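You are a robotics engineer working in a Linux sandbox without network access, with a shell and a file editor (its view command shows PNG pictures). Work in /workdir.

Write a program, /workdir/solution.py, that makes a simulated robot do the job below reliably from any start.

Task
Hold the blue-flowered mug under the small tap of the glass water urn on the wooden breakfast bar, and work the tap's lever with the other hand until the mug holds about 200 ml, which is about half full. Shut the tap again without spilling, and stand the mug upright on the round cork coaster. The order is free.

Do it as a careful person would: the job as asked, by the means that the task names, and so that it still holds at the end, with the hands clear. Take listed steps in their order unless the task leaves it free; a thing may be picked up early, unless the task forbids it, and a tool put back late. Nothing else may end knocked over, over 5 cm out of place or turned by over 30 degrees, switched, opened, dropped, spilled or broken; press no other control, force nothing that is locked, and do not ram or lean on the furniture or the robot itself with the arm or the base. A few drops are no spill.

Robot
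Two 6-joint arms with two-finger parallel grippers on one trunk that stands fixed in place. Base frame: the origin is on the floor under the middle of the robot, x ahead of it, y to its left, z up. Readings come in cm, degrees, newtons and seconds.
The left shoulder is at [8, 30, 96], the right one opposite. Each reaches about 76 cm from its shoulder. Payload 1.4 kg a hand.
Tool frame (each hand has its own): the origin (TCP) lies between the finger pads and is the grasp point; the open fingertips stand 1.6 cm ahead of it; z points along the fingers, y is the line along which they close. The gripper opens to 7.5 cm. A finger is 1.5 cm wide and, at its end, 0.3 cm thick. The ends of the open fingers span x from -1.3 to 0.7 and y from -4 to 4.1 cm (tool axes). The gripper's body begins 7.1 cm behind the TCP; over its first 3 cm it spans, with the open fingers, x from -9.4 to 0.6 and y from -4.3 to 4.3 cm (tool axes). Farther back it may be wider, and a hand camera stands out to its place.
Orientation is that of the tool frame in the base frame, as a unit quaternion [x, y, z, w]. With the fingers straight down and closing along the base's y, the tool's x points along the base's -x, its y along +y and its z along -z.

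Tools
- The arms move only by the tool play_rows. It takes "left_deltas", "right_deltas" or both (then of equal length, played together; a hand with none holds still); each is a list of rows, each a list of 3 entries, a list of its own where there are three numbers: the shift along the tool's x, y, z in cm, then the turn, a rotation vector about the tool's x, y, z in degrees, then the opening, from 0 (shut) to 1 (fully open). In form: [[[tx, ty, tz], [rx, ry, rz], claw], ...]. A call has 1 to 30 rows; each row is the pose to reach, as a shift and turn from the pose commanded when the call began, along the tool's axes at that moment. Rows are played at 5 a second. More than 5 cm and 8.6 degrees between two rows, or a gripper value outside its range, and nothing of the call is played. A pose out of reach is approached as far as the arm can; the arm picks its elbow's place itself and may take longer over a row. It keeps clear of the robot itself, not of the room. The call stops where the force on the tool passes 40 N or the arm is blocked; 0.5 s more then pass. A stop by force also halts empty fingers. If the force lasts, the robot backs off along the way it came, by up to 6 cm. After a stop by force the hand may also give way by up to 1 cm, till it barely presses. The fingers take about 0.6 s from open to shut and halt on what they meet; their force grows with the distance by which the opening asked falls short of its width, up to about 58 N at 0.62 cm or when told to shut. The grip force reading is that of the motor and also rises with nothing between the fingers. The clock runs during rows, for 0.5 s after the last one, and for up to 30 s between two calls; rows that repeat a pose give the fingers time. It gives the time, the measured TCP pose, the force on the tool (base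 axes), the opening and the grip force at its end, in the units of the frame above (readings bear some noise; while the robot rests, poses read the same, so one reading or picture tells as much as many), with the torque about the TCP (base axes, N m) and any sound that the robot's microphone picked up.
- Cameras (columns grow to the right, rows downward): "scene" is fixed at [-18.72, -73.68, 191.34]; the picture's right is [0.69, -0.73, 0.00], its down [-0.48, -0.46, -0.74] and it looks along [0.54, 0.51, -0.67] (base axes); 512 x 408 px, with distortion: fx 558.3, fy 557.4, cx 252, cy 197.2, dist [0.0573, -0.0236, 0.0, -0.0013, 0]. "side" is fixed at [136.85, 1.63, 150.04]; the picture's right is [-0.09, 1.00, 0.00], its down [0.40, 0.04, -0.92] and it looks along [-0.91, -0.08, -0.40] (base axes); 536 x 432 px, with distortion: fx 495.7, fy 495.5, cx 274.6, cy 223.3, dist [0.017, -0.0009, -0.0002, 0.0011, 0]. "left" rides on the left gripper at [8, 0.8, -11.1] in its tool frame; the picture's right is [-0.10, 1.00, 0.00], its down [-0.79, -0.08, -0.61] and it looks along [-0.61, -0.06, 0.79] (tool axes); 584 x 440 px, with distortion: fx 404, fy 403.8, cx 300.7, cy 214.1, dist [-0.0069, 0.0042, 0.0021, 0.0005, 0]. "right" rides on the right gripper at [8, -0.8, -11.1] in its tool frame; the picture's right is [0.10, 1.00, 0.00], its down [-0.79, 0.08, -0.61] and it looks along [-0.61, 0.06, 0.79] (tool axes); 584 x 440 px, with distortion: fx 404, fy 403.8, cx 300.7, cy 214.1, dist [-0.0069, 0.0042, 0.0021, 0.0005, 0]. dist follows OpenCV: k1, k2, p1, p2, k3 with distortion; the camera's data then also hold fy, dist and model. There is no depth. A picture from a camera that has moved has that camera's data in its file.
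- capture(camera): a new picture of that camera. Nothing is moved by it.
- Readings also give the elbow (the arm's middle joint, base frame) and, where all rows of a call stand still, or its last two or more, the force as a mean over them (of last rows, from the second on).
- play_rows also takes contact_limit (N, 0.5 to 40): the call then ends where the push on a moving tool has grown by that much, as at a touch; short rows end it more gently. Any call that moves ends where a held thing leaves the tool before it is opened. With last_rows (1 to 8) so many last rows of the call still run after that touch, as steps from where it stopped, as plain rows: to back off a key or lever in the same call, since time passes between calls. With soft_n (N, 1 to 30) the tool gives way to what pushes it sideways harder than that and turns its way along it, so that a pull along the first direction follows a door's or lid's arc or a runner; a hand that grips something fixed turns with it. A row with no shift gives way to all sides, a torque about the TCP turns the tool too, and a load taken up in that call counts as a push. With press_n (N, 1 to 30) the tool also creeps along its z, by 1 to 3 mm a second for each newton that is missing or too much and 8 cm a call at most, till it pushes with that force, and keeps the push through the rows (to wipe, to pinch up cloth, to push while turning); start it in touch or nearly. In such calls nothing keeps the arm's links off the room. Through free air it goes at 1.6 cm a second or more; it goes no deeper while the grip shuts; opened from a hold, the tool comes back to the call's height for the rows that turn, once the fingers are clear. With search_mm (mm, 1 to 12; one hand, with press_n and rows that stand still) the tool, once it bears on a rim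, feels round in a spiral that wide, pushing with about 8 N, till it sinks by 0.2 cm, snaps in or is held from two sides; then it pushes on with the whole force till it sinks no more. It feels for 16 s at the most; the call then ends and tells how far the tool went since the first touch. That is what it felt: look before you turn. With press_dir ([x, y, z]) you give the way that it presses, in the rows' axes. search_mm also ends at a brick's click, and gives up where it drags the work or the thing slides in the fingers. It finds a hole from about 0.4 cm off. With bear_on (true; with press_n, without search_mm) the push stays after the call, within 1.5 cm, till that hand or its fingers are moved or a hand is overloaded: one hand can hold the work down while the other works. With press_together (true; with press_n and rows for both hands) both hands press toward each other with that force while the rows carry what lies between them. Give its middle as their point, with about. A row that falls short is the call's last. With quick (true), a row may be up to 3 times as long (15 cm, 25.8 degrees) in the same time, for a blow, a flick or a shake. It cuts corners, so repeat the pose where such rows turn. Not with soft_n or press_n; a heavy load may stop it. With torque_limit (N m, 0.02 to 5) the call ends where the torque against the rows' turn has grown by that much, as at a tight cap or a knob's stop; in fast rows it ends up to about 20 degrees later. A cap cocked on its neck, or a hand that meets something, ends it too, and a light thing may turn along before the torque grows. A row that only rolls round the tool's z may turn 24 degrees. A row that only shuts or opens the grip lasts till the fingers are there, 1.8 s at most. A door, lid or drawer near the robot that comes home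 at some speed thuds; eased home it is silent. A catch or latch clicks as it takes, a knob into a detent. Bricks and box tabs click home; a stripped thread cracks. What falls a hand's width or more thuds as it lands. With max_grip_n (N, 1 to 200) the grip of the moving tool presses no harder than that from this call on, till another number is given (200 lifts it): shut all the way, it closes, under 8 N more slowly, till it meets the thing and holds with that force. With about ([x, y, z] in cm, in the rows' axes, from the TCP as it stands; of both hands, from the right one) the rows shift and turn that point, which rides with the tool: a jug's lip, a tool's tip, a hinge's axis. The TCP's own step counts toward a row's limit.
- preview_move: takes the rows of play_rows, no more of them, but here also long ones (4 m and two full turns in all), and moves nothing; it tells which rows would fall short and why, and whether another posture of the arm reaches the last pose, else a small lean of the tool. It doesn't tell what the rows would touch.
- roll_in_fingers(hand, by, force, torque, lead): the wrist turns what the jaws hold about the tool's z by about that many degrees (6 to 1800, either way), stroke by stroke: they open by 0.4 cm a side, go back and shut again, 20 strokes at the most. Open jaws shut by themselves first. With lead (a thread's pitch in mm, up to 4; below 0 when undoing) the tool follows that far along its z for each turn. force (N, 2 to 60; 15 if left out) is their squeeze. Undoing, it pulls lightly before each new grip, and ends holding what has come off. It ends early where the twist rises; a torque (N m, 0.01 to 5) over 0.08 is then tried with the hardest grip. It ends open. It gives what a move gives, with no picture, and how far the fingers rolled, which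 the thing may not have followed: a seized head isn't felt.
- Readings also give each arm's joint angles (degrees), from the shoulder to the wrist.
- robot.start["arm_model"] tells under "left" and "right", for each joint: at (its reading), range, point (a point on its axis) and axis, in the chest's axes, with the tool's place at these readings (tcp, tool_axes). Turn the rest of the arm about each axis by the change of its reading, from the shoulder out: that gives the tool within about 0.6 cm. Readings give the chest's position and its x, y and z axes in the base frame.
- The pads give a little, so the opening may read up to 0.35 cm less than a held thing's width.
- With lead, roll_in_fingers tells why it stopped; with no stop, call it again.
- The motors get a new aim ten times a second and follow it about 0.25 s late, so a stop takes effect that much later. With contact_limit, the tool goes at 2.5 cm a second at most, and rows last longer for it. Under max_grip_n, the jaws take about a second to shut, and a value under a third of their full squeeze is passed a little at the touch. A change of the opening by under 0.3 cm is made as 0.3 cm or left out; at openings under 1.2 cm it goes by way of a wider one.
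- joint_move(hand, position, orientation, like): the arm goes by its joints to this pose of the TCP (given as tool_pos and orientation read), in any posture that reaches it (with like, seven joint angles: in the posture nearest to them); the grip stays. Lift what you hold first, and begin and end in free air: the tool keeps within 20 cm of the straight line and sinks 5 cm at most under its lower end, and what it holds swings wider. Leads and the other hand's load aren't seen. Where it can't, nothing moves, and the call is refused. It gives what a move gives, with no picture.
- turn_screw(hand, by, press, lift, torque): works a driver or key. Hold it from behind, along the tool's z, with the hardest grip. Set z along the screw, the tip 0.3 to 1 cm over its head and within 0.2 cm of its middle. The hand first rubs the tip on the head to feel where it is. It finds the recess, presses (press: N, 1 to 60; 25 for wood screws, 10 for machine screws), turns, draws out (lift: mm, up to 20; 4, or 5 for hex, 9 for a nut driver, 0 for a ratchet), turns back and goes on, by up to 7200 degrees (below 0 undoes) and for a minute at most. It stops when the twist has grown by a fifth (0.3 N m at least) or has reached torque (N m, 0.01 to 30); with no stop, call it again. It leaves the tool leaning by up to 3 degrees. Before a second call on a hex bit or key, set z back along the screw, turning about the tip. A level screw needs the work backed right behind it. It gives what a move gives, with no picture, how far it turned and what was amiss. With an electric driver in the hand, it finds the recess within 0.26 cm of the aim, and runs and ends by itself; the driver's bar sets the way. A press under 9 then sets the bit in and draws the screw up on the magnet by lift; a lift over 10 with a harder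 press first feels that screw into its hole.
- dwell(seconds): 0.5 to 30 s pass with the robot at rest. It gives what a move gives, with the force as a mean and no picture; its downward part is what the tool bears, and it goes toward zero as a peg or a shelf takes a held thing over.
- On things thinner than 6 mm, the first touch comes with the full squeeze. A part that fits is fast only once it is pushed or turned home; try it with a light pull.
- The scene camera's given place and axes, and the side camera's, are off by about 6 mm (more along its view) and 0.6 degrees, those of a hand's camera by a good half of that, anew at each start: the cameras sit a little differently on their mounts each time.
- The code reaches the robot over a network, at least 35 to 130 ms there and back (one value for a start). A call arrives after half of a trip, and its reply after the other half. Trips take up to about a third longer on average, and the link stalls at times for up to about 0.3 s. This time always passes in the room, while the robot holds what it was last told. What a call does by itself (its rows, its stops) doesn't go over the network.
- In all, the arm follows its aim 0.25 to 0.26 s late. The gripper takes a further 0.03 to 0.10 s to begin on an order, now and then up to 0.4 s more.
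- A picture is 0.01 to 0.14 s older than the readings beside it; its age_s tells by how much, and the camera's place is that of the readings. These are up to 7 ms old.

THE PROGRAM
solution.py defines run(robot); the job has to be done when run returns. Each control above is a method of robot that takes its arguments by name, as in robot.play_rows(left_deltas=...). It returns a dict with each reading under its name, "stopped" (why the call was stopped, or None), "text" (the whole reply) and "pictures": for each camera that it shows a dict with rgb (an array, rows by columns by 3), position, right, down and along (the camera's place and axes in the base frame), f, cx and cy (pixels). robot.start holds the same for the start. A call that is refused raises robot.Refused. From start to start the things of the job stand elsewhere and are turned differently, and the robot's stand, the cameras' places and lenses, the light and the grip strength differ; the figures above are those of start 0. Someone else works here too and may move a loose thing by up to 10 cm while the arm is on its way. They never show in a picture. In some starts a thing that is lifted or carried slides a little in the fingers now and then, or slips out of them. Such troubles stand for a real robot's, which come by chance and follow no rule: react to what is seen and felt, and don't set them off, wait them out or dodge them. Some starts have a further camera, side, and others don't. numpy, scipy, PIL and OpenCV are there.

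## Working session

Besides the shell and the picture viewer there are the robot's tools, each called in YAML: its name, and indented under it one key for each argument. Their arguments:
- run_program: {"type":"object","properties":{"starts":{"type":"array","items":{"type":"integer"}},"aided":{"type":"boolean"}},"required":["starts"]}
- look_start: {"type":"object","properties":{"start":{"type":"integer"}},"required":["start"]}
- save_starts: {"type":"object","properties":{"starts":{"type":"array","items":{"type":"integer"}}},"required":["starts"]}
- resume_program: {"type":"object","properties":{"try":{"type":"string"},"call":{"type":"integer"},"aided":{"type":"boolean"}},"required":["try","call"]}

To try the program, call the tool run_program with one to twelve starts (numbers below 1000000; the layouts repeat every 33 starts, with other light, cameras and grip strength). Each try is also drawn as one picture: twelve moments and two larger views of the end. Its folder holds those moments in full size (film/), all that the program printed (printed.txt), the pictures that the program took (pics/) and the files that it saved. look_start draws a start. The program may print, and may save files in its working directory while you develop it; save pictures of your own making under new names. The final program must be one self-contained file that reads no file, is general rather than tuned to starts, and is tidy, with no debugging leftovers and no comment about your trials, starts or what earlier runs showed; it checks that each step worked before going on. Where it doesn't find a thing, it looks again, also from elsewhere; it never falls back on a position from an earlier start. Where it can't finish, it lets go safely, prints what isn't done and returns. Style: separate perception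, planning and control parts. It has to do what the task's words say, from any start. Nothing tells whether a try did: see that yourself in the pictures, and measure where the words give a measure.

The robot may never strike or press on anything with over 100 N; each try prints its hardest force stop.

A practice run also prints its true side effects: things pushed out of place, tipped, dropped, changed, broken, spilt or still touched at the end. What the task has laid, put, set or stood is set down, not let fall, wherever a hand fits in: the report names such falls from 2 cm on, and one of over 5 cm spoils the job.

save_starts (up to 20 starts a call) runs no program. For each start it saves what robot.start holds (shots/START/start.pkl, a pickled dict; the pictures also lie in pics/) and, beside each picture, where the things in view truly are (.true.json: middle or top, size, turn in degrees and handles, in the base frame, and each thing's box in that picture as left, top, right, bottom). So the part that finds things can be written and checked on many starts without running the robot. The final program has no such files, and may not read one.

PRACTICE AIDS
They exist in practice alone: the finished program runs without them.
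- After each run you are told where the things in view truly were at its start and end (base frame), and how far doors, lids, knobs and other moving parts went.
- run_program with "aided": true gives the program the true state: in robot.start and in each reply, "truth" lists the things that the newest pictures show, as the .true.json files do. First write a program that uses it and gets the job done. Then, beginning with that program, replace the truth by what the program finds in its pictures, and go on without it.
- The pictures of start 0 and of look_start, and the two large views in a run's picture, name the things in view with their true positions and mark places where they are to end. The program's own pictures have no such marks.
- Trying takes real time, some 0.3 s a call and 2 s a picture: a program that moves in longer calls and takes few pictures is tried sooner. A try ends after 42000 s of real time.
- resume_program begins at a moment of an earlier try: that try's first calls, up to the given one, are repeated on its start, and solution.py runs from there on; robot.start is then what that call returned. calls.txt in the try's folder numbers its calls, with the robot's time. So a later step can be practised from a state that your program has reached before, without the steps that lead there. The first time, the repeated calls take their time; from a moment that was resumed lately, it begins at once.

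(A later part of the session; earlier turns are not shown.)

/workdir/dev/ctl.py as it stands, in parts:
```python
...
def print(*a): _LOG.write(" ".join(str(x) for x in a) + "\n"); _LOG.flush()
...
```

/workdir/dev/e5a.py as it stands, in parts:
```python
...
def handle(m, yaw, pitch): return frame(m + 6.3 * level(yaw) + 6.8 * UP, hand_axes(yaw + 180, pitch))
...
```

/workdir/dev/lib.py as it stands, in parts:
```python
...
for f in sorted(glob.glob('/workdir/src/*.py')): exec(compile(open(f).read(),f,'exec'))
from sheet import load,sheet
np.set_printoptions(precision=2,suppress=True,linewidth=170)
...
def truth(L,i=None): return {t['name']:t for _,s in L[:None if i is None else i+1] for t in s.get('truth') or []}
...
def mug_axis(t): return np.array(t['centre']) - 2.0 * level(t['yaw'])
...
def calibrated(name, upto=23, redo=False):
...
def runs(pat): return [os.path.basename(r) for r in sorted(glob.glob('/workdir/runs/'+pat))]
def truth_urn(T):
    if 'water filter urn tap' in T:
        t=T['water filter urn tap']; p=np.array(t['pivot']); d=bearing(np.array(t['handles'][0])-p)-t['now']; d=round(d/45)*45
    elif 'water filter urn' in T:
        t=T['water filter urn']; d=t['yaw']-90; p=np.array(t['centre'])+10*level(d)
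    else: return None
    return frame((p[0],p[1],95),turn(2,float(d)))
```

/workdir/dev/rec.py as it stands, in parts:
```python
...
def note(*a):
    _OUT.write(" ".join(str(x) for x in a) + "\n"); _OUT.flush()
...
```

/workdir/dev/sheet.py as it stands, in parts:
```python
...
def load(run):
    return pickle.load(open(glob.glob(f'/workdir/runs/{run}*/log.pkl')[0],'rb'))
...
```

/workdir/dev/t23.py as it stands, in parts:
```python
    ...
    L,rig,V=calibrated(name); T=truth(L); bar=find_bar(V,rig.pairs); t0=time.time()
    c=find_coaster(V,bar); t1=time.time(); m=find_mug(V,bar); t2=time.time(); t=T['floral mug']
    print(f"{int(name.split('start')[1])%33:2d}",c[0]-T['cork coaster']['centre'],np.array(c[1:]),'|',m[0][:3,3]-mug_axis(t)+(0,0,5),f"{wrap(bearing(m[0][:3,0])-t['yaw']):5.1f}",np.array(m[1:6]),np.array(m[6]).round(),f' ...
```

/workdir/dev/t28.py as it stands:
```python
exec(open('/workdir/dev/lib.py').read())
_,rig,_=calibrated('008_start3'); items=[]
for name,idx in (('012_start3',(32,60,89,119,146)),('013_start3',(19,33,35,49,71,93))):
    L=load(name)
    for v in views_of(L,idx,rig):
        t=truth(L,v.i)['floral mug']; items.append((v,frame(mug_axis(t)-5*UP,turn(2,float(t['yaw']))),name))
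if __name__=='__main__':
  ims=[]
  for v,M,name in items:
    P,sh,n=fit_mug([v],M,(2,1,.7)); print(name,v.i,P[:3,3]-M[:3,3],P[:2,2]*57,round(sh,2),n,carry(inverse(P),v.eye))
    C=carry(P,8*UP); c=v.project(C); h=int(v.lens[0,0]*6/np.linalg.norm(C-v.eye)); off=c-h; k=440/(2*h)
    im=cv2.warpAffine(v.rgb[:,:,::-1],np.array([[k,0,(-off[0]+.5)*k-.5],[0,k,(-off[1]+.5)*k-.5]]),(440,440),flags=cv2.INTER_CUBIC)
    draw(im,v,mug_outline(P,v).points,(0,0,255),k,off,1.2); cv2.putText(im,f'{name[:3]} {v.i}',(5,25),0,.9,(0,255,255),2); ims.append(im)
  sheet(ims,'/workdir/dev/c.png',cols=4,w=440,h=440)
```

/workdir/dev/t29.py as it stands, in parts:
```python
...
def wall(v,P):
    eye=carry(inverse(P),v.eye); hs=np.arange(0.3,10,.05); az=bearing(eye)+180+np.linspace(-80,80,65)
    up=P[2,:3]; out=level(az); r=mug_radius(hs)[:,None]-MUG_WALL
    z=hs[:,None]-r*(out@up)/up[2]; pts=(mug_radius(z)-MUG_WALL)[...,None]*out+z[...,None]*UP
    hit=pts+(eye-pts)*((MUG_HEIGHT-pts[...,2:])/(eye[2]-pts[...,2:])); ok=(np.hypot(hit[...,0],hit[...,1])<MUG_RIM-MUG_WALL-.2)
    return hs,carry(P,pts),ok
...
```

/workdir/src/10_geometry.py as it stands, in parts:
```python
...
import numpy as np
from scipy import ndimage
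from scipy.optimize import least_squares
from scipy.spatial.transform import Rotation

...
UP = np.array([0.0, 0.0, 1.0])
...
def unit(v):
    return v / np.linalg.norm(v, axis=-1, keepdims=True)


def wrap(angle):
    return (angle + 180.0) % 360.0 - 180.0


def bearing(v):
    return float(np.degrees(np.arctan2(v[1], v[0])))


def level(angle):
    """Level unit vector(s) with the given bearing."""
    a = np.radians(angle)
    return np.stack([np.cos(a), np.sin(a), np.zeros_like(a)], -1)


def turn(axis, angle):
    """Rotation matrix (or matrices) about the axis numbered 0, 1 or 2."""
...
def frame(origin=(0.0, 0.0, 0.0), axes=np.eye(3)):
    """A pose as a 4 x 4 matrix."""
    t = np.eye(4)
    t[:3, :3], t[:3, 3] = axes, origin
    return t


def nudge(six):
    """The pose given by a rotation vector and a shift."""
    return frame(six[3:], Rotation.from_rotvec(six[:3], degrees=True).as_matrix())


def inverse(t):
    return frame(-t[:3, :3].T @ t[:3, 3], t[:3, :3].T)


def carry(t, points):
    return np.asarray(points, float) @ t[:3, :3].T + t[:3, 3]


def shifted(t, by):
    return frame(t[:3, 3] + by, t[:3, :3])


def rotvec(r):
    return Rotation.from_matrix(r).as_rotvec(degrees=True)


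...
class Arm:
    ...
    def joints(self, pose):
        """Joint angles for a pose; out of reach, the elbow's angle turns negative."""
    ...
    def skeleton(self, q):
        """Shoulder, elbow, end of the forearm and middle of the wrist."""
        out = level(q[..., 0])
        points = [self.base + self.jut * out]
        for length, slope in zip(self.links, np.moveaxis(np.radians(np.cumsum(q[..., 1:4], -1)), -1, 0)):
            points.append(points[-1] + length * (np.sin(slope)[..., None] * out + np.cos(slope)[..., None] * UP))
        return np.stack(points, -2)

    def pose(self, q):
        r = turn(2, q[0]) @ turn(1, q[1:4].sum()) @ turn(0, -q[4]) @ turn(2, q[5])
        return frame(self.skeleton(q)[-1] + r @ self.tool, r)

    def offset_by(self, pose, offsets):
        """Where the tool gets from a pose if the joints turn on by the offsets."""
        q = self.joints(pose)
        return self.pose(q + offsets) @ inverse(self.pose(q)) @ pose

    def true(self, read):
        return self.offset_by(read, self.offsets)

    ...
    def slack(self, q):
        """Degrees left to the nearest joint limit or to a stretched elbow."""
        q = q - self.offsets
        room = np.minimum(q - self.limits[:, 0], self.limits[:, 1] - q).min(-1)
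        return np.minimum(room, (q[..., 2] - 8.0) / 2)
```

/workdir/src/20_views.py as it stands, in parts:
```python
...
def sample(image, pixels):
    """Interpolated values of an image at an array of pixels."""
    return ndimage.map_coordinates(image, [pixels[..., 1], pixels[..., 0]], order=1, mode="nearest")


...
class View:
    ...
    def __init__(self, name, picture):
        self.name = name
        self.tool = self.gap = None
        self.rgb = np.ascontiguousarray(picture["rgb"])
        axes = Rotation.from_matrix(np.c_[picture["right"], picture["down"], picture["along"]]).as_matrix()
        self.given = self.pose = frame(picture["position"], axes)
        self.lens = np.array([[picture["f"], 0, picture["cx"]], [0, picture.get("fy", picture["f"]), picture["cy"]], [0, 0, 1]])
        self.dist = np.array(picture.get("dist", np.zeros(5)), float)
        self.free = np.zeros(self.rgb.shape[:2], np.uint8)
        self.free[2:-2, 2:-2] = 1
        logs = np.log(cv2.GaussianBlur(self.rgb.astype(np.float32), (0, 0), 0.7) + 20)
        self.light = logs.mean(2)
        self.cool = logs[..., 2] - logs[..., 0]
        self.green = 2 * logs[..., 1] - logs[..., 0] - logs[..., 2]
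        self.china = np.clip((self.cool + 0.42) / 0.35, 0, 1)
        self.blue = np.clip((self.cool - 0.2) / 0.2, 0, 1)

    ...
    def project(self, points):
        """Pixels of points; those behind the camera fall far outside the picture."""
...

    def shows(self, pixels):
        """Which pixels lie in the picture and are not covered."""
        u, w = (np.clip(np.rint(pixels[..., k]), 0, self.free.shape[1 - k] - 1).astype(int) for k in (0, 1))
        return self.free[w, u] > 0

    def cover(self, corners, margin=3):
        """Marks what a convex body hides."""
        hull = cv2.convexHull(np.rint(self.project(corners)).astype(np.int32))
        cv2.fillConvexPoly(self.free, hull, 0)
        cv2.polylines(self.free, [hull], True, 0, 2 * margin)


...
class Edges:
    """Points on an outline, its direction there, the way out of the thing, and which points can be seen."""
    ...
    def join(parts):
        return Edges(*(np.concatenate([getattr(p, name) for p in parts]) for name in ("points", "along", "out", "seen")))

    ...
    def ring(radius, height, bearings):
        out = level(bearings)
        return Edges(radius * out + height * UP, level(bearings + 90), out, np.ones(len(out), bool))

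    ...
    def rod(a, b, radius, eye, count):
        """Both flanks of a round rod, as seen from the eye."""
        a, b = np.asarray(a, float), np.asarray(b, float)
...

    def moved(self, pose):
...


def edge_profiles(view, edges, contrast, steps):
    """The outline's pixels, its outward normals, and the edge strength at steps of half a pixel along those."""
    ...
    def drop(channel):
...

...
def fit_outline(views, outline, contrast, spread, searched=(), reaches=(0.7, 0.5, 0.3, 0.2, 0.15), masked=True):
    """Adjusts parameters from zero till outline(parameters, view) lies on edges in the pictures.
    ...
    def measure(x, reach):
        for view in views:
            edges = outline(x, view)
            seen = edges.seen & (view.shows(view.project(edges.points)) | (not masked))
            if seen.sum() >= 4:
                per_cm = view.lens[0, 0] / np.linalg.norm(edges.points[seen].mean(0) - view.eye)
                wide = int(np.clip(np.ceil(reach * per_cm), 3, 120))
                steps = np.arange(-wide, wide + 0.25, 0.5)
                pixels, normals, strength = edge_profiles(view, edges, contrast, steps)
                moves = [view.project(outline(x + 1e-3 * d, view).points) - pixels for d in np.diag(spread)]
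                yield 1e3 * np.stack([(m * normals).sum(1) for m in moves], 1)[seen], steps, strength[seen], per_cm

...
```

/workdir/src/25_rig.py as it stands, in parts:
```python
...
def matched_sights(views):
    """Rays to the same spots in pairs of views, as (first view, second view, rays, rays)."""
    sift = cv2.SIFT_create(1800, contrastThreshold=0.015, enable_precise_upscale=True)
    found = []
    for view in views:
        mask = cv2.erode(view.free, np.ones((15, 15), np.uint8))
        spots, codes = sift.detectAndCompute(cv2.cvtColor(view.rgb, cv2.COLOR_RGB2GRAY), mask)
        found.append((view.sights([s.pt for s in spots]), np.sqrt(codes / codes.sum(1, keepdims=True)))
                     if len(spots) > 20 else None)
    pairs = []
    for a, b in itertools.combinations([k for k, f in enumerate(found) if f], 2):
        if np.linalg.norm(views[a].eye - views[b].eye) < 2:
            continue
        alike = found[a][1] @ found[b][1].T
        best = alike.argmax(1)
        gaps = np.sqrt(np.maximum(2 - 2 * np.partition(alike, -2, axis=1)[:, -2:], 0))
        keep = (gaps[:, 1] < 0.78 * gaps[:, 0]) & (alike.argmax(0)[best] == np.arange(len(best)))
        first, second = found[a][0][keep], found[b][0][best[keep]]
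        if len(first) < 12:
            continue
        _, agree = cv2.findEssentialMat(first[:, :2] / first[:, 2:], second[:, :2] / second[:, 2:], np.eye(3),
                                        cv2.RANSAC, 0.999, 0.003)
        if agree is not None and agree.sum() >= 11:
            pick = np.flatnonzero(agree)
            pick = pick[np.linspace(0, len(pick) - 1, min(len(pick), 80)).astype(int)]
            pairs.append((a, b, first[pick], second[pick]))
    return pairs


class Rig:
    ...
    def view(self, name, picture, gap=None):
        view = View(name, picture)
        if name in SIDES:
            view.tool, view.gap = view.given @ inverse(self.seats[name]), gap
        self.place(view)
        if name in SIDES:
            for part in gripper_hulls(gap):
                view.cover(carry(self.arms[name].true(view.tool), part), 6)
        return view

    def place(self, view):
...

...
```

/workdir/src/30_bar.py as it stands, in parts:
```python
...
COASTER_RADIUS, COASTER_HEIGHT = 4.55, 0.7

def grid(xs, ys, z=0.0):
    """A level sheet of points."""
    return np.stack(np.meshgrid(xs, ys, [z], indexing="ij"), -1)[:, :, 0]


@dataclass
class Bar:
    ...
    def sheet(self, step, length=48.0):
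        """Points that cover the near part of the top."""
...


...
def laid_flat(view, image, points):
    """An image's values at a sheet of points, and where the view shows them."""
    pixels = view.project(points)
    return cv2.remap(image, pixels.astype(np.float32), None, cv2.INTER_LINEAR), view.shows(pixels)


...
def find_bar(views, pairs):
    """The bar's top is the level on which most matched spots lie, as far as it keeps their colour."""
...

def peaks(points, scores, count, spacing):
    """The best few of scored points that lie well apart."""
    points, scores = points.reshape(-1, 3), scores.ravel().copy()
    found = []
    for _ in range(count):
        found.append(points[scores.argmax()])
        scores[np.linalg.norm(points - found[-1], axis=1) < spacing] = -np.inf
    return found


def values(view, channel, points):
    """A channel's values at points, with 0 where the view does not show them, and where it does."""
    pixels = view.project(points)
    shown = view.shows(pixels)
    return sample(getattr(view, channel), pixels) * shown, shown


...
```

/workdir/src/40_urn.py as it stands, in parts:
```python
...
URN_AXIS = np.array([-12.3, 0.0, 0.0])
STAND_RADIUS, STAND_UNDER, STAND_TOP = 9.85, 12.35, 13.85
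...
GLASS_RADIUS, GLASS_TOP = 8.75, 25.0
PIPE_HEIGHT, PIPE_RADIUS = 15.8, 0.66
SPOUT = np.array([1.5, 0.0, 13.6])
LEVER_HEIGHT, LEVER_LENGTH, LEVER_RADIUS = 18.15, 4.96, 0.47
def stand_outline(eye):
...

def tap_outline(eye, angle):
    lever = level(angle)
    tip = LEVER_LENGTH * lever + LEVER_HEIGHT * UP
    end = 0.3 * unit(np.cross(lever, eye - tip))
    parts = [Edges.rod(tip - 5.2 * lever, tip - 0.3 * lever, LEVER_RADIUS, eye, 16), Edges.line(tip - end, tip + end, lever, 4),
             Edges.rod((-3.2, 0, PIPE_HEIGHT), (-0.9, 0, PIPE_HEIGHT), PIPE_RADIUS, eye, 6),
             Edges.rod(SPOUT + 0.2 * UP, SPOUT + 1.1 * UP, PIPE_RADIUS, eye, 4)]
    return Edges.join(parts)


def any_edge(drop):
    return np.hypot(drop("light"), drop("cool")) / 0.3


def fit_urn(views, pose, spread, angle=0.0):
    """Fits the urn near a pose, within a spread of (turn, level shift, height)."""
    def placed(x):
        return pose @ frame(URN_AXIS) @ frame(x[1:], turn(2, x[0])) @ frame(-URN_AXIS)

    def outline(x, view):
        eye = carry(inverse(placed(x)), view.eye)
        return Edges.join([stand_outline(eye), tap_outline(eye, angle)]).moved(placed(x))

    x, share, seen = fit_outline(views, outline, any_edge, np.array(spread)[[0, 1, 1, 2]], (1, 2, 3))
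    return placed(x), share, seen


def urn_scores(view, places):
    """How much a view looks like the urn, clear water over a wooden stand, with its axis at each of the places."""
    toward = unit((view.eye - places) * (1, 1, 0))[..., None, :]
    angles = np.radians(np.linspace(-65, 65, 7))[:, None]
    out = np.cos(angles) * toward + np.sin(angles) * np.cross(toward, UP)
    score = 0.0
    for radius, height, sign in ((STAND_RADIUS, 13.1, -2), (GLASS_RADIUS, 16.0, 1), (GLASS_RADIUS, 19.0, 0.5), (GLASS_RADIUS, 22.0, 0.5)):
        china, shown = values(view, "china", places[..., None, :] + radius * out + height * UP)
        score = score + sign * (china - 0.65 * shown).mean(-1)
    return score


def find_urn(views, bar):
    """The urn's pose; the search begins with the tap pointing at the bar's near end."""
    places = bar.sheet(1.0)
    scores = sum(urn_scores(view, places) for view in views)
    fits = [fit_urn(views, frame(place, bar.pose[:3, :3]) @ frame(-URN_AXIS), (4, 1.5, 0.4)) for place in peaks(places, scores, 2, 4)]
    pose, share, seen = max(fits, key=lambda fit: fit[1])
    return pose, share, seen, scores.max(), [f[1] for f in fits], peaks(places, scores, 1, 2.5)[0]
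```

View /workdir/dev/c.png

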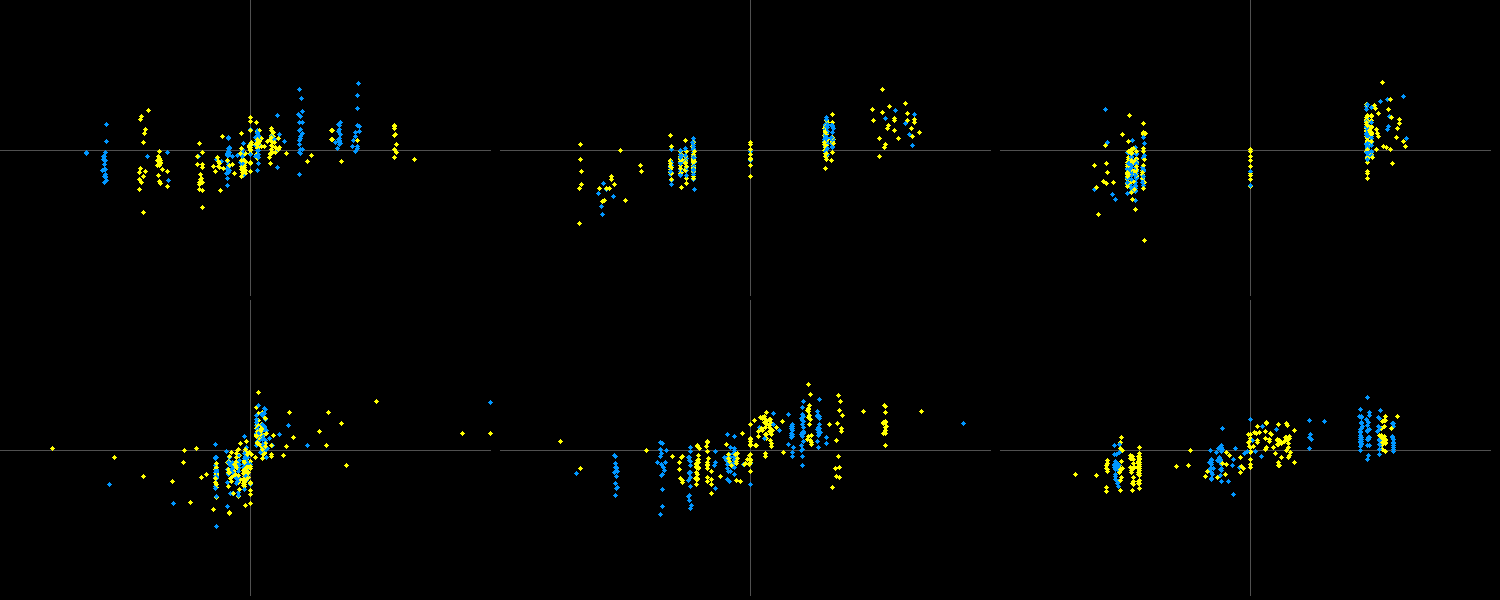

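```bash
cd /workdir; python3 - <<'E'
def sub(f,*pairs):
    s=open(f).read()
    for a,b in zip(pairs[::2],pairs[1::2]):
        assert a in s,(f,a); s=s.replace(a,b)
    open(f,'w').write(s)
sub('src/10_geometry.py',
'from scipy import ndimage\n','from scipy import ndimage, sparse\n',
'from scipy.spatial.transform','from scipy.sparse.csgraph import dijkstra\nfrom scipy.spatial.transform',
'''    """A pose as a 4 x 4 matrix."""
    t = np.eye(4)
    t[:3, :3], t[:3, 3] = axes, origin
''','''    """A pose (or poses) as a 4 x 4 matrix."""
    t = np.zeros(np.broadcast_shapes(np.shape(origin)[:-1], np.shape(axes)[:-2]) + (4, 4))
    t[..., :3, :3], t[..., :3, 3], t[..., 3, 3] = axes, origin, 1.0
''',
'return frame(t[:3, 3] + by, t[:3, :3])','return frame(t[..., :3, 3] + by, t[..., :3, :3])',
'''def rotvec(r):''','''def drawn_back(t, cm):
    return t @ frame((0, 0, -cm))


def grid(xs, ys):
    """A level sheet of points."""
    return np.stack(np.meshgrid(xs, ys, [0.0], indexing="ij"), -1)[:, :, 0]


def rotvec(r):''',
'''        r = turn(2, q[0]) @ turn(1, q[1:4].sum()) @ turn(0, -q[4]) @ turn(2, q[5])
        return frame(self.skeleton(q)[-1] + r @ self.tool, r)
''','''        r = turn(2, q[..., 0]) @ turn(1, q[..., 1:4].sum(-1)) @ turn(0, -q[..., 4]) @ turn(2, q[..., 5])
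        return frame(self.skeleton(q)[..., -1, :] + r @ self.tool, r)

    def balls(self, q, gap):
        """Centres and radii of balls that cover the fingers (the first six), the hand and the forearm."""
        hand = [(x, s * (gap / 2 + y), z, r) for x, y, z, r in ((0, 0, 0.7, 0.9), (-1, 0.2, -1.5, 1.6), (-2.2, 0.8, -4.6, 2.7))
                for s in (-1, 1)]
        hand += [(x, s * max(2.2, gap / 2), -8.0, 2.9) for x in (-2.2, -6.6) for s in (-1, 1)]
        hand = np.array(hand + [(8.6, 0, -11.9, 2.0), (4, 0, -12, 1.5), (-4.4, 0, -12, 3.6), (-4.4, 0, -16.6, 4.0)])
        pose, bones = self.pose(q), self.skeleton(q)
        elbow, end, wrist = (bones[..., k:k + 1, :] for k in (1, 2, 3))
        motor = wrist + 7.0 * np.cross(unit(wrist - end), level(q[..., :1] + 90))
        forearm = elbow + (end - elbow) * np.linspace(0, 1, 6)[:, None]
        centres = hand[:, :3] @ np.swapaxes(pose[..., :3, :3], -1, -2) + pose[..., None, :3, 3]
        return np.concatenate([centres, motor, forearm], -2), np.r_[hand[:, 3], 4.2, 6.0, np.full(5, 4.3)]
''',
'''        q = self.joints(pose)
        heights = [carry(self.pose(q + step), centre)[2] for step in np.vstack([np.zeros(6), 0.01 * np.eye(6)])]
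        return weight * (np.array(heights[1:]) - heights[0]) / np.radians(0.01) / self.STIFFNESS
''','''        heights = (self.pose(self.joints(pose) + 0.01 * np.eye(7, 6, -1)) @ np.r_[centre, 1.0])[:, 2]
        return weight * (heights[1:] - heights[0]) / np.radians(0.01) / self.STIFFNESS
''',
'''        """Degrees left to the nearest joint limit or to a stretched elbow."""
''','''        """Degrees left to the nearest joint limit, to a stretched elbow or to a wrist right over the shoulder."""
''',
'''        return np.minimum(room, (q[..., 2] - 8.0) / 2)''','''        out = np.linalg.norm((self.skeleton(q)[..., -1, :] - self.base)[..., :2], axis=-1)
        return np.minimum(np.minimum(room, (q[..., 2] - 8.0) / 2), 2 * (out - 7.0))''')
sub('src/20_views.py',
'''        self.free = np.zeros(self.rgb.shape[:2], np.uint8)
        self.free[2:-2, 2:-2] = 1
''','''        self.range = np.zeros(self.rgb.shape[:2], np.float32)
        self.range[2:-2, 2:-2] = np.inf
''',
'''    def shows(self, pixels):
        """Which pixels lie in the picture and are not covered."""
        u, w = (np.clip(np.rint(pixels[..., k]), 0, self.free.shape[1 - k] - 1).astype(int) for k in (0, 1))
        return self.free[w, u] > 0

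    def cover(self, corners, margin=3):
        """Marks what a convex body hides."""
        hull = cv2.convexHull(np.rint(self.project(corners)).astype(np.int32))
        cv2.fillConvexPoly(self.free, hull, 0)
        cv2.polylines(self.free, [hull], True, 0, 2 * margin)
''','''    def locate(self, points):
        """Pixels of points, and which of them lie in the picture and are not hidden."""
        pixels = self.project(points)
        u, w = (np.clip(np.rint(pixels[..., k]), 0, self.range.shape[1 - k] - 1).astype(int) for k in (0, 1))
        return pixels, self.range[w, u] > np.linalg.norm(points - self.eye, axis=-1)

    def values(self, channel, points):
        """A channel's values at points, with 0 where they are not shown, and which are shown."""
        pixels, shown = self.locate(points)
        return sample(getattr(self, channel), pixels) * shown, shown

    def shadow(self, corners, margin=1):
        """The pixels that a convex body covers."""
        mask = np.zeros(self.range.shape, np.uint8)
        hull = cv2.convexHull(np.rint(self.project(corners)).astype(np.int32))
        cv2.fillConvexPoly(mask, hull, 1)
        return cv2.polylines(mask, [hull], True, 1, margin) > 0

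    def cover(self, corners, beyond, margin=3):
        """Notes that a convex body hides what lies beyond some distance."""
        if ((corners - self.eye) @ self.pose[:3, 2]).min() > 0.5:
            self.range[self.shadow(corners, margin) & (self.range > beyond)] = beyond

    def cover_balls(self, centres, radii):
        for centre, radius in zip(centres, radii):
            axes = np.linalg.svd((centre - self.eye)[None])[2][[1, 2, 0]]
            self.cover(centre + radius * level(np.arange(0, 360, 30)) @ axes, np.linalg.norm(centre - self.eye))
''',
'(view.shows(view.project(edges.points)) | (not masked))','(view.locate(edges.points)[1] | (not masked))')
sub('src/25_rig.py',
'cv2.erode(view.free, np.ones((15, 15), np.uint8))','cv2.erode(np.isinf(view.range).astype(np.uint8), np.ones((15, 15), np.uint8))',
'view.cover(carry(self.arms[name].true(view.tool), part), 6)','view.cover(carry(self.arms[name].true(view.tool), part), 0.0, 12)')
s=open('src/30_bar.py').read()
s=s.replace('''def grid(xs, ys, z=0.0):
    """A level sheet of points."""
    return np.stack(np.meshgrid(xs, ys, [z], indexing="ij"), -1)[:, :, 0]


''','')
s=s.replace('''    pixels = view.project(points)
    return cv2.remap(image, pixels.astype(np.float32), None, cv2.INTER_LINEAR), view.shows(pixels)''','''    pixels, shown = view.locate(points)
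    return cv2.remap(image, pixels.astype(np.float32), None, cv2.INTER_LINEAR), shown''')
s=s[:s.index('def values(view')]+'''def fit_coaster(views, place, spread=0.8):
    """The middle of the coaster's top, if it lies near the place."""
    rim = Edges.ring(COASTER_RADIUS, 0.0, np.arange(0, 360, 6.0))
    shift, share, seen = fit_outline(views, lambda x, view: rim.moved(frame(place + x)), lambda drop: drop("light") / 0.2,
                                     (spread, spread, 0.2), (0, 1))
    note("   fit_coaster", [v.name for v in views], shift, round(share, 2), seen)
    return place + shift if share > 0.35 and seen >= 20 else None


def find_coaster(views, bar):
    """The coaster is the light brown disc on the bar."""
    places = bar.sheet(0.7, 42.0) + COASTER_HEIGHT * UP
    around = level(np.arange(0, 360, 20.0))
    steps, count = 0.0, 0.0
    for view in views:
        inner, seen = view.values("light", places[:, :, None] + (COASTER_RADIUS - 0.9) * around)
        outer, too = view.values("light", places[:, :, None] + (COASTER_RADIUS + 1.1) * around)
        brown = view.values("china", places[:, :, None] + (COASTER_RADIUS - 0.9) * around)[0] < 0.75
        steps = steps + (seen & too) * np.where(brown, np.clip((inner - outer) / 0.2, -1, 1), -0.3)
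        count = count + (seen & too)
    scores = np.sort(steps / np.maximum(count, max(1, len(views) / 5)), -1)[..., :-3].mean(-1)
    note("   find_coaster", scores.max().round(2))
    return fit_coaster(views, places.reshape(-1, 3)[scores.argmax()]) if scores.max() > 0.35 else None
'''
open('src/30_bar.py','w').write(s)
E
cat > src/35_mug.py <<'E'


# =====================================================================
# Perception: the mug and the water in it
# =====================================================================

# The mug's frame has its origin in the middle of the foot and x towards the handle.
MUG_HEIGHT, MUG_FOOT, MUG_RIM, MUG_WALL, MUG_FLOOR = 10.0, 3.08, 4.22, 0.25, 0.65
HANDLE = np.array([(4.3, 0, 8.7), (5.9, 0, 9.15), (7.1, 0, 8.6), (7.75, 0, 7.2), (6.4, 0, 4.1), (3.8, 0, 2.5)])


def mug_radius(height):
    return MUG_FOOT + (MUG_RIM - MUG_FOOT) * height / MUG_HEIGHT


def mug_hull(pose):
    around = level(np.arange(0, 360, 15))
    return carry(pose, np.vstack([MUG_FOOT * around, MUG_RIM * around + MUG_HEIGHT * UP]))


def mug_outline(pose, view):
    """The silhouette of the mug's body."""
    eye = carry(inverse(pose), view.eye)
    facing = bearing(eye)
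    half = np.degrees(np.arccos(np.clip(mug_radius(eye[2]) / np.hypot(*eye[:2]), -1, 1)))
    arc = np.linspace(-0.95, 0.95, 20)
    flanks = [Edges.line(MUG_FOOT * out, MUG_RIM * out + MUG_HEIGHT * UP, out, 24)
              for out in level(facing + half * np.array([-1, 1]))]
    foot = Edges.ring(MUG_FOOT, 0.1, facing + arc * half)
    rim = Edges.ring(MUG_RIM, MUG_HEIGHT - 0.1, facing + (180 + arc * (180 - half) if eye[2] > MUG_HEIGHT else arc * half))
    return Edges.join(flanks + [replace(foot, out=foot.out - 2 * UP), replace(rim, out=rim.out + 3 * UP)]).moved(pose)


def fit_mug(views, pose, tilt=0.1, shift=1.0, height=0.4):
    """The mug's pose, if it is near the given one; its handle's bearing is left as it is."""
    def placed(x):
        return pose @ frame(5 * UP) @ nudge((x[0], x[1], 0, *x[2:])) @ frame(-5 * UP)

    x, share, seen = fit_outline(views, lambda x, view: mug_outline(placed(x), view), lambda drop: drop("china") / 0.5,
                                 (tilt, tilt, shift, shift, height), (2, 3, 4))
    inside = carry(placed(x), 0.8 * mug_hull(frame()) * (1, 1, 0) + np.linspace(1, 9.8, 48)[:, None] * UP)
    china, shown = np.sum([view.values("china", inside) for view in views], (0, 2))
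    note("   fit_mug", [v.name for v in views] if len(views) < 4 else len(views), x, round(share, 2), seen, round(china / max(shown, 1), 2), shown)
    return placed(x) if share > 0.25 and seen >= 20 and china > 0.8 * shown else None


def mug_scores(view, places):
    """How much a view looks like the blue and white mug standing at each of the places."""
    toward = unit((view.eye - places) * (1, 1, 0))[..., None, :]
    across = np.cross(toward, UP)
    heights, offsets = (a.reshape(-1, 1) for a in np.meshgrid([1.5, 3.5, 5.5, 7.5, 9.0], [-0.65, 0.0, 0.65]))
    inside = places[..., None, :] + heights * UP + mug_radius(heights) * (offsets * across + 0.6 * toward)
    heights, offsets = (a.reshape(-1, 1) for a in np.meshgrid([0.5, 3.0, 5.5, 8.0], [-1.35, 1.35]))
    outside = places[..., None, :] + np.concatenate([heights * UP + mug_radius(heights) * offsets * across,
                                                     5.0 * toward + np.array([[-1.5], [1.5]]) * across], -2)
    china, shown = view.values("china", inside)
    beside, clear = view.values("china", outside)
    flowers = np.minimum(view.values("blue", inside)[0].mean(-1) / 0.1, 1)
    return 2 * (china - 0.8 * shown).mean(-1) + (0.6 * clear - beside).mean(-1) + 0.4 * flowers


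def handle_scores(view, pose, bearings):
    """How much a view shows a handle at each of the bearings, which are counted from the pose's x."""
    line = np.vstack([np.linspace(a, b, 5, endpoint=False) for a, b in zip(HANDLE, HANDLE[1:])])
    points = carry(pose, line @ np.swapaxes(turn(2, bearings), 1, 2))
    across = unit(np.cross(np.gradient(points, axis=1), points - view.eye))
    middle, shown = view.values("china", points)
    beside_body = middle - 0.4 - 0.3 * sum(view.values("china", points + s * across)[0] for s in (-0.75, 0.75))
    light = [view.values("light", points + s * across)[0] for s in (-0.6, -0.15, 0.15, 0.6)]
    ridge = np.clip(np.minimum(light[1] - light[0], light[2] - light[3]) / 0.3, -0.3, 1) - view.values("blue", points)[0]
    in_front = (points - pose[:3, 3]) @ unit((view.eye - pose[:3, 3]) * (1, 1, 0)) > 3
    over_body = sample(view.shadow(mug_hull(pose)).astype(np.float32), view.project(points)) > 0.5
    return (shown * np.where(over_body, 0.4 * in_front * ridge, beside_body)).mean(1)


def with_handle(views, pose, trust=0.0):
    """The mug's pose turned to where the views show its handle; trust is how much its present bearing counts."""
    bearings = np.arange(-180, 180, 2.0)
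    votes = trust * np.exp(-0.5 * (bearings / 15) ** 2)
    for view in views:
        own = fit_mug([view], pose, shift=0.4, height=0.3)
        if own is not None:
            votes += handle_scores(view, own, bearings)
    votes = ndimage.gaussian_filter1d(votes, 1.5, mode="wrap")
    best = bearings[votes.argmax()]
    note("   handle", best, votes.max().round(2), votes[np.abs(wrap(bearings - best)) > 25].max().round(2))
    sure = votes.max() > votes[np.abs(wrap(bearings - best)) > 25].max() + 0.08
    return pose @ frame(axes=turn(2, best)) if sure else None


def find_mug(views, bar):
    """The pose of the mug, wherever it stands on the bar."""
    places = bar.sheet(1.0, 42.0) + 0.3 * UP
    scores = sum(mug_scores(view, places) for view in views)
    note("   find_mug", scores.max().round(2))
    pose = fit_mug(views, frame(places.reshape(-1, 3)[scores.argmax()]), shift=1.5) if scores.max() > 0.7 else None
    return None if pose is None else with_handle(views, pose)


def volume_at(height):
    """What the mug holds when the water stands at a height over its foot."""
    a, b = mug_radius(MUG_FLOOR) - MUG_WALL, mug_radius(height) - MUG_WALL
    return np.pi / 3 * (height - MUG_FLOOR) * (a * a + a * b + b * b)


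def water_in(view, pose):
    """The volume of water, from the dark, greenish line that its surface draws round the far inner wall."""
    eye = carry(inverse(pose), view.eye)
    heights = np.arange(1.5, 9.6, 0.05)
    out = level(bearing(eye) + 180 + np.linspace(-75, 75, 61))
    z = (heights[:, None] - (mug_radius(heights)[:, None] - MUG_WALL) * (out @ pose[2, :3]))[..., None]
    rings = (mug_radius(z) - MUG_WALL) * out + z * UP
    at_rim = rings + (eye - rings) * (MUG_HEIGHT - z) / (eye[2] - z)
    light, shown = view.values("light", carry(pose, rings))
    green = view.values("green", carry(pose, rings))[0]
    shown &= np.hypot(at_rim[..., 0], at_rim[..., 1]) < MUG_RIM - MUG_WALL - 0.2
    line = light[10:] + light[:-10] - 2 * light[5:-5] + 2 * (green[4:-6] - green[10:])
    shown = shown[10:] & shown[5:-5] & shown[:-10]
    strength = np.array([np.median(row[ok]) if ok.sum() >= 12 else 0.0 for row, ok in zip(line, shown)])
    clear = (strength == ndimage.maximum_filter1d(strength, 21)) & (strength > max(0.08, 0.55 * strength.max()))
    note("   water", [(round(h, 2), round(s, 2)) for h, s in zip(heights[5:-5].tolist(), strength.tolist()) if s > 0.04 and s == strength[np.abs(heights[5:-5] - h) < 0.5].max()], "lowest", heights[5:-5][shown.sum(1) >= 12][:1])
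    return float(volume_at(heights[5:-5][clear][-1] + 0.1)) if clear.any() else None
E
python3 - <<'E'
s=open('/workdir/src/40_urn.py').read()
a=s.index('def fit_urn'); b=s.index('def urn_scores')
s=s[:a]+'''def urn_hull(pose):
    around = level(np.arange(0, 360, 15))
    return carry(pose, URN_AXIS + np.vstack([STAND_RADIUS * around + STAND_UNDER * UP, GLASS_RADIUS * around + GLASS_TOP * UP]))


def fit_urn(views, pose, turned=2.0, shift=1.0, height=0.5):
    """The urn's pose, if it is near the given one."""
    def placed(x):
        return pose @ frame(URN_AXIS / 2) @ frame(x[1:], turn(2, x[0])) @ frame(-URN_AXIS / 2)

    def outline(x, view):
        eye = carry(inverse(placed(x)), view.eye)
        return Edges.join([stand_outline(eye), tap_outline(eye, 0.0)]).moved(placed(x))

    x, share, seen = fit_outline(views, outline, any_edge, (turned, shift, shift, height), (1, 2, 3))
    note("   fit_urn", [v.name for v in views] if len(views) < 4 else len(views), x, round(share, 2), seen)
    return placed(x) if share > 0.4 and seen >= 40 else None


def lever_angle(view, urn):
    """How far the lever stands open."""
    angles = np.arange(-6, 50, 1.0)
    scores = []
    for angle in angles:
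        edges = lever_outline(carry(inverse(urn), view.eye), angle).moved(urn)
        strength = edge_profiles(view, edges, any_edge, np.arange(-1, 1.1, 0.5))[2]
        scores.append((np.minimum(strength, 2).mean(1) * view.locate(edges.points)[1]).mean())
    note("   lever", angles[np.argmax(scores)], np.max(scores).round(2))
    return angles[np.argmax(scores)]


'''+s[b:]
s=s[:s.index('    fits = [fit_urn')]+'''    return fit_urn(views, frame(places.reshape(-1, 3)[scores.argmax()], bar.pose[:3, :3]) @ frame(-URN_AXIS), 4.0, 1.6)
'''
a=s.index('def tap_outline'); b=s.index('def any_edge')
s=s[:a]+'''def lever_outline(eye, angle):
    lever = level(angle)
    tip = LEVER_LENGTH * lever + LEVER_HEIGHT * UP
    end = 0.3 * unit(np.cross(lever, eye - tip))
    return Edges.join([Edges.rod(tip - 5.2 * lever, tip - 0.3 * lever, LEVER_RADIUS, eye, 16),
                       Edges.line(tip - end, tip + end, lever, 4)])


def tap_outline(eye):
    return Edges.join([lever_outline(eye, 0.0), Edges.rod((-3.2, 0, PIPE_HEIGHT), (-0.9, 0, PIPE_HEIGHT), PIPE_RADIUS, eye, 6),
                       Edges.rod(SPOUT + 0.2 * UP, SPOUT + 1.1 * UP, PIPE_RADIUS, eye, 4)])


'''+s[b:]
s=s.replace('tap_outline(eye, 0.0)','tap_outline(eye)').replace('values(view, "china",','view.values("china",')
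open('/workdir/src/40_urn.py','w').write(s)
s=open('/workdir/src/30_bar.py').read()
a=s.index('def peaks'); b=s.index('def fit_coaster'); open('/workdir/src/30_bar.py','w').write(s[:a]+s[b:])
s=open('/workdir/dev/lib.py').read()
s=s.replace("from sheet import","VERBOSE=[False]\ndef note(*a):\n    if VERBOSE[0]: print(*a)\nfrom sheet import"); open('/workdir/dev/lib.py','w').write(s)
E
cat > dev/t32.py <<'E'
exec(open('/workdir/dev/lib.py').read())
S={}
for name in runs('00[56]_*'):
    L,rig,V=calibrated(name); T=truth(L); bar=find_bar(V,rig.pairs); t0=time.time(); U=truth_urn(T); u=find_urn(V,bar)
    for v in V: v.cover(urn_hull(u),np.linalg.norm(carry(u,URN_AXIS+18*UP)-v.eye)+10)
    c=find_coaster(V,bar); m=find_mug(V,bar); t=T['floral mug']; D=inverse(U)@u; k=int(name.split('start')[1])%33
    print(f"{k:2d}",D[:3,3],f'{bearing(D[:3,0]):5.1f} |',c-T['cork coaster']['centre'],'|',m[:3,3]-mug_axis(t)+(0,0,5),f"{wrap(bearing(m[:3,0])-t['yaw']):5.1f} {time.time()-t0:.1f}")
    S[k]=(name,bar.pose,u,c,m)
pickle.dump(S,open('/workdir/dev/scenes.pkl','wb'))
E
python3 dev/t32.py; cat > dev/t33.py <<'E'
__name__='x'; exec(open('/workdir/dev/t28.py').read()); VERBOSE[0]=True
U=truth_urn(truth(load('008_start3')))
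for v,M,name in items:
    P=fit_mug([v],M,2,1,.7); u=fit_urn([v],U); print(name,v.i,water_in(v,P),u is not None and lever_angle(v,u))
E
python3 dev/t33.py
```

```text
 0 [-1.22 -0.71 -0.24]   0.1 | [ 0.46  1.01 -0.15] | [ 1.49  1.07 -0.11]   0.0 1.7
 1 [ 0.01 -0.   -0.12]   0.4 | [-0.8   0.36  0.3 ] | [-0.08  0.08  0.42]  -0.0 1.7
 2 [-0.16  0.26  0.09]   0.7 | [-0.54  0.12  0.15] | [0.02 0.43 0.17]   1.0 1.7
 3 [-0.18 -0.33 -0.41]   0.2 | [-0.41  0.47  0.01] | [-0.59  0.22  0.21]   2.0 1.7
 4 [ 0.06 -0.1  -0.46]  -0.9 | [ 0.12 -0.2   0.02] | [-0.33 -0.3  -0.36]  -1.0 1.7
 5 [-1.02  0.21 -0.42]  -0.0 | [ 0.7  -0.37 -0.07] | [ 0.32 -0.22 -0.14]  -3.0 1.7
 6 [ 0.86  0.73 -0.51]   0.1 | [-1.19 -0.75 -0.12] | [-1.65 -0.75 -0.07]  -1.0 1.7
 7 [ 0.21 -0.05 -0.27]   0.2 | [-0.36  0.08 -0.02] | [-0.8   0.11  0.02]   1.0 1.7
 8 [-0.39 -0.01 -0.05]   0.7 | [0.09 0.01 0.05] | [0.63 0.18 0.18]   1.0 1.7
 9 [-0.21 -0.34 -0.29]  -0.8 | [0.15 0.33 0.03] | [-0.22  0.09 -0.07]  -1.0 1.8
10 [-0.31 -0.31  0.13]  -0.7 | [ 0.27 -0.12  0.5 ] | [0.52 0.11 0.09]   0.0 1.8
11 [ 0.91 -0.59 -0.24]   0.7 | [-0.95  0.35 -0.07] | [-2.01 -0.13  0.21]  -0.0 1.7
12 [ 0.02  0.19 -0.14]   0.4 | [-0.22 -0.08 -0.  ] | [ 0.15 -0.05 -0.04]   2.0 1.6
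13 [ 0.53 -0.12  0.08]  -1.2 | [ 0.02 -0.11  0.53] | [-1.63 -0.5   0.2 ]   1.0 1.8
14 [-1.01 -0.03 -0.51]   0.8 | [-0.37  0.27  0.02] | [ 0.43  0.12 -0.17]   2.0 1.8
16 [ 0.05 -0.53 -0.17]  -0.3 | [-0.39  0.4   0.25] | [-0.03  0.36 -0.11]   0.0 1.6
17 [-0.74  0.07 -0.42]   0.2 | [ 0.45 -0.04  0.2 ] | [ 0.77  0.09 -0.  ]   0.0 1.7
18 [ 0.12 -0.31 -0.11]   0.5 | [-0.49  0.22  0.18] | [0.42 0.31 0.31]  -0.0 1.7
19 [-0.64 -0.88 -0.21]   0.5 | [ 0.01  0.27 -0.05] | [1.23 0.12 0.19]  -2.0 1.7
23 [ 1.33 -0.2   0.12]  -1.6 | [-1.34 -0.07  0.68] | [-2.36 -0.48  0.54]  -1.0 1.9
27 [-0.01  0.37 -0.13]   1.8 | [-1.21  0.01  0.11] | [ 0.46  0.77 -0.09]   2.0 1.6
29 [ 0.94 -0.08 -0.37]  -0.4 | [-1.42  0.16 -0.12] | [-1.66 -0.41  0.02]  -1.0 1.7
30 [ 1.06 -0.17 -0.09]  -1.0 | [0.95 0.52 0.32] | [-1.72 -0.02  0.29]  -0.0 1.8
31 [-0.74 -0.08 -0.34]   1.0 | [0.32 0.16 0.19] | [ 0.61  0.38 -0.12]  -2.0 1.7
   fit_mug ['right'] [-0.84 -1.5  -0.3   0.16  0.7 ] 0.84 78 1.0 48.0
   fit_urn ['right'] [ 0.47 -0.3   0.19  0.19] 0.68 77
   water [] lowest [1.75]
   lever 0.0 1.14
012_start3 32 None 0.0
   fit_mug ['right'] [-0.96 -1.4  -0.34  0.19  0.77] 0.87 79 1.0 48.0
   fit_urn ['right'] [ 0.56 -0.33  0.21  0.25] 0.68 77
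   water [] lowest [1.75]
   lever 0.0 1.13
012_start3 60 None 0.0
   fit_mug ['right'] [-1.09 -1.26 -0.32  0.18  0.76] 0.84 80 1.0 48.0
   fit_urn ['right'] [ 0.45 -0.31  0.13  0.17] 0.7 77
   water [(1.95, 0.18)] lowest [1.75]
   lever 0.0 1.12
012_start3 89 39.16967454413584 0.0
   fit_mug ['right'] [-0.85 -1.63 -0.34  0.16  0.72] 0.85 76 1.0 47.0
   fit_urn ['right'] [ 0.37 -0.27  0.13  0.19] 0.66 80
   water [(2.4, 0.15)] lowest [1.75]
   lever 0.0 1.14
012_start3 119 52.66261464722812 0.0
   fit_mug ['right'] [-1.33 -1.35 -0.36  0.17  0.76] 0.86 78 1.0 48.0
   fit_urn ['right'] [ 0.08 -0.26  0.24  0.23] 0.67 77
   water [(2.85, 0.2)] lowest [1.75]
   lever 0.0 1.14
012_start3 146 66.60737719204297 0.0
   fit_mug ['right'] [-1.24 -1.21 -0.34  0.15  0.74] 0.87 79 1.0 48.0
   fit_urn ['right'] [ 0.01 -0.32  0.29  0.23] 0.65 77
   water [(3.5, 0.18)] lowest [1.75]
   lever 0.0 1.13
013_start3 19 87.56255641525013 0.0
   fit_mug ['right'] [-1.02 -1.59 -0.29  0.14  0.87] 0.88 77 1.0 48.0
   fit_urn ['right'] [ 0.5  -0.34  0.09  0.32] 0.7 77
   water [(1.75, 0.07), (5.5, 0.27)] lowest [1.75]
   lever 0.0 1.13
013_start3 33 158.28817222914697 0.0
   fit_mug ['right'] [-0.58 -2.1   0.05  0.15  0.62] 0.85 82 1.0 48.0
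   fit_urn ['right'] [-1.14 -0.46 -0.34  0.09] 0.8 83
   water [(5.55, 0.36)] lowest [4.8]
   lever 0.0 1.53
013_start3 35 160.18091571482094 0.0
   fit_mug ['right'] [-0.97 -1.48 -0.2   0.21  0.71] 0.86 77 1.0 47.0
   fit_urn ['right'] [ 0.72 -0.2   0.02  0.17] 0.7 80
   water [(1.95, 0.11), (6.4, 0.29)] lowest [1.75]
   lever 0.0 1.12
013_start3 49 193.31771190722628 0.0
   fit_mug ['right'] [-0.93 -1.47 -0.34  0.24  0.8 ] 0.85 79 1.0 47.0
   fit_urn ['right'] [ 0.24 -0.3   0.18  0.23] 0.71 77
   water [(2.55, 0.1), (8.7, 0.33)] lowest [1.75]
   lever 0.0 1.15
013_start3 71 292.3907547903221 0.0
   fit_mug ['right'] [-0.86 -1.24 -0.23  0.24  0.83] 0.53 78 1.0 47.0
   fit_urn ['right'] [ 0.39 -0.2   0.06  0.31] 0.69 77
   water [(2.95, 0.12)] lowest [1.75]
   lever 0.0 1.19
013_start3 93 69.76832043217549 0.0
```

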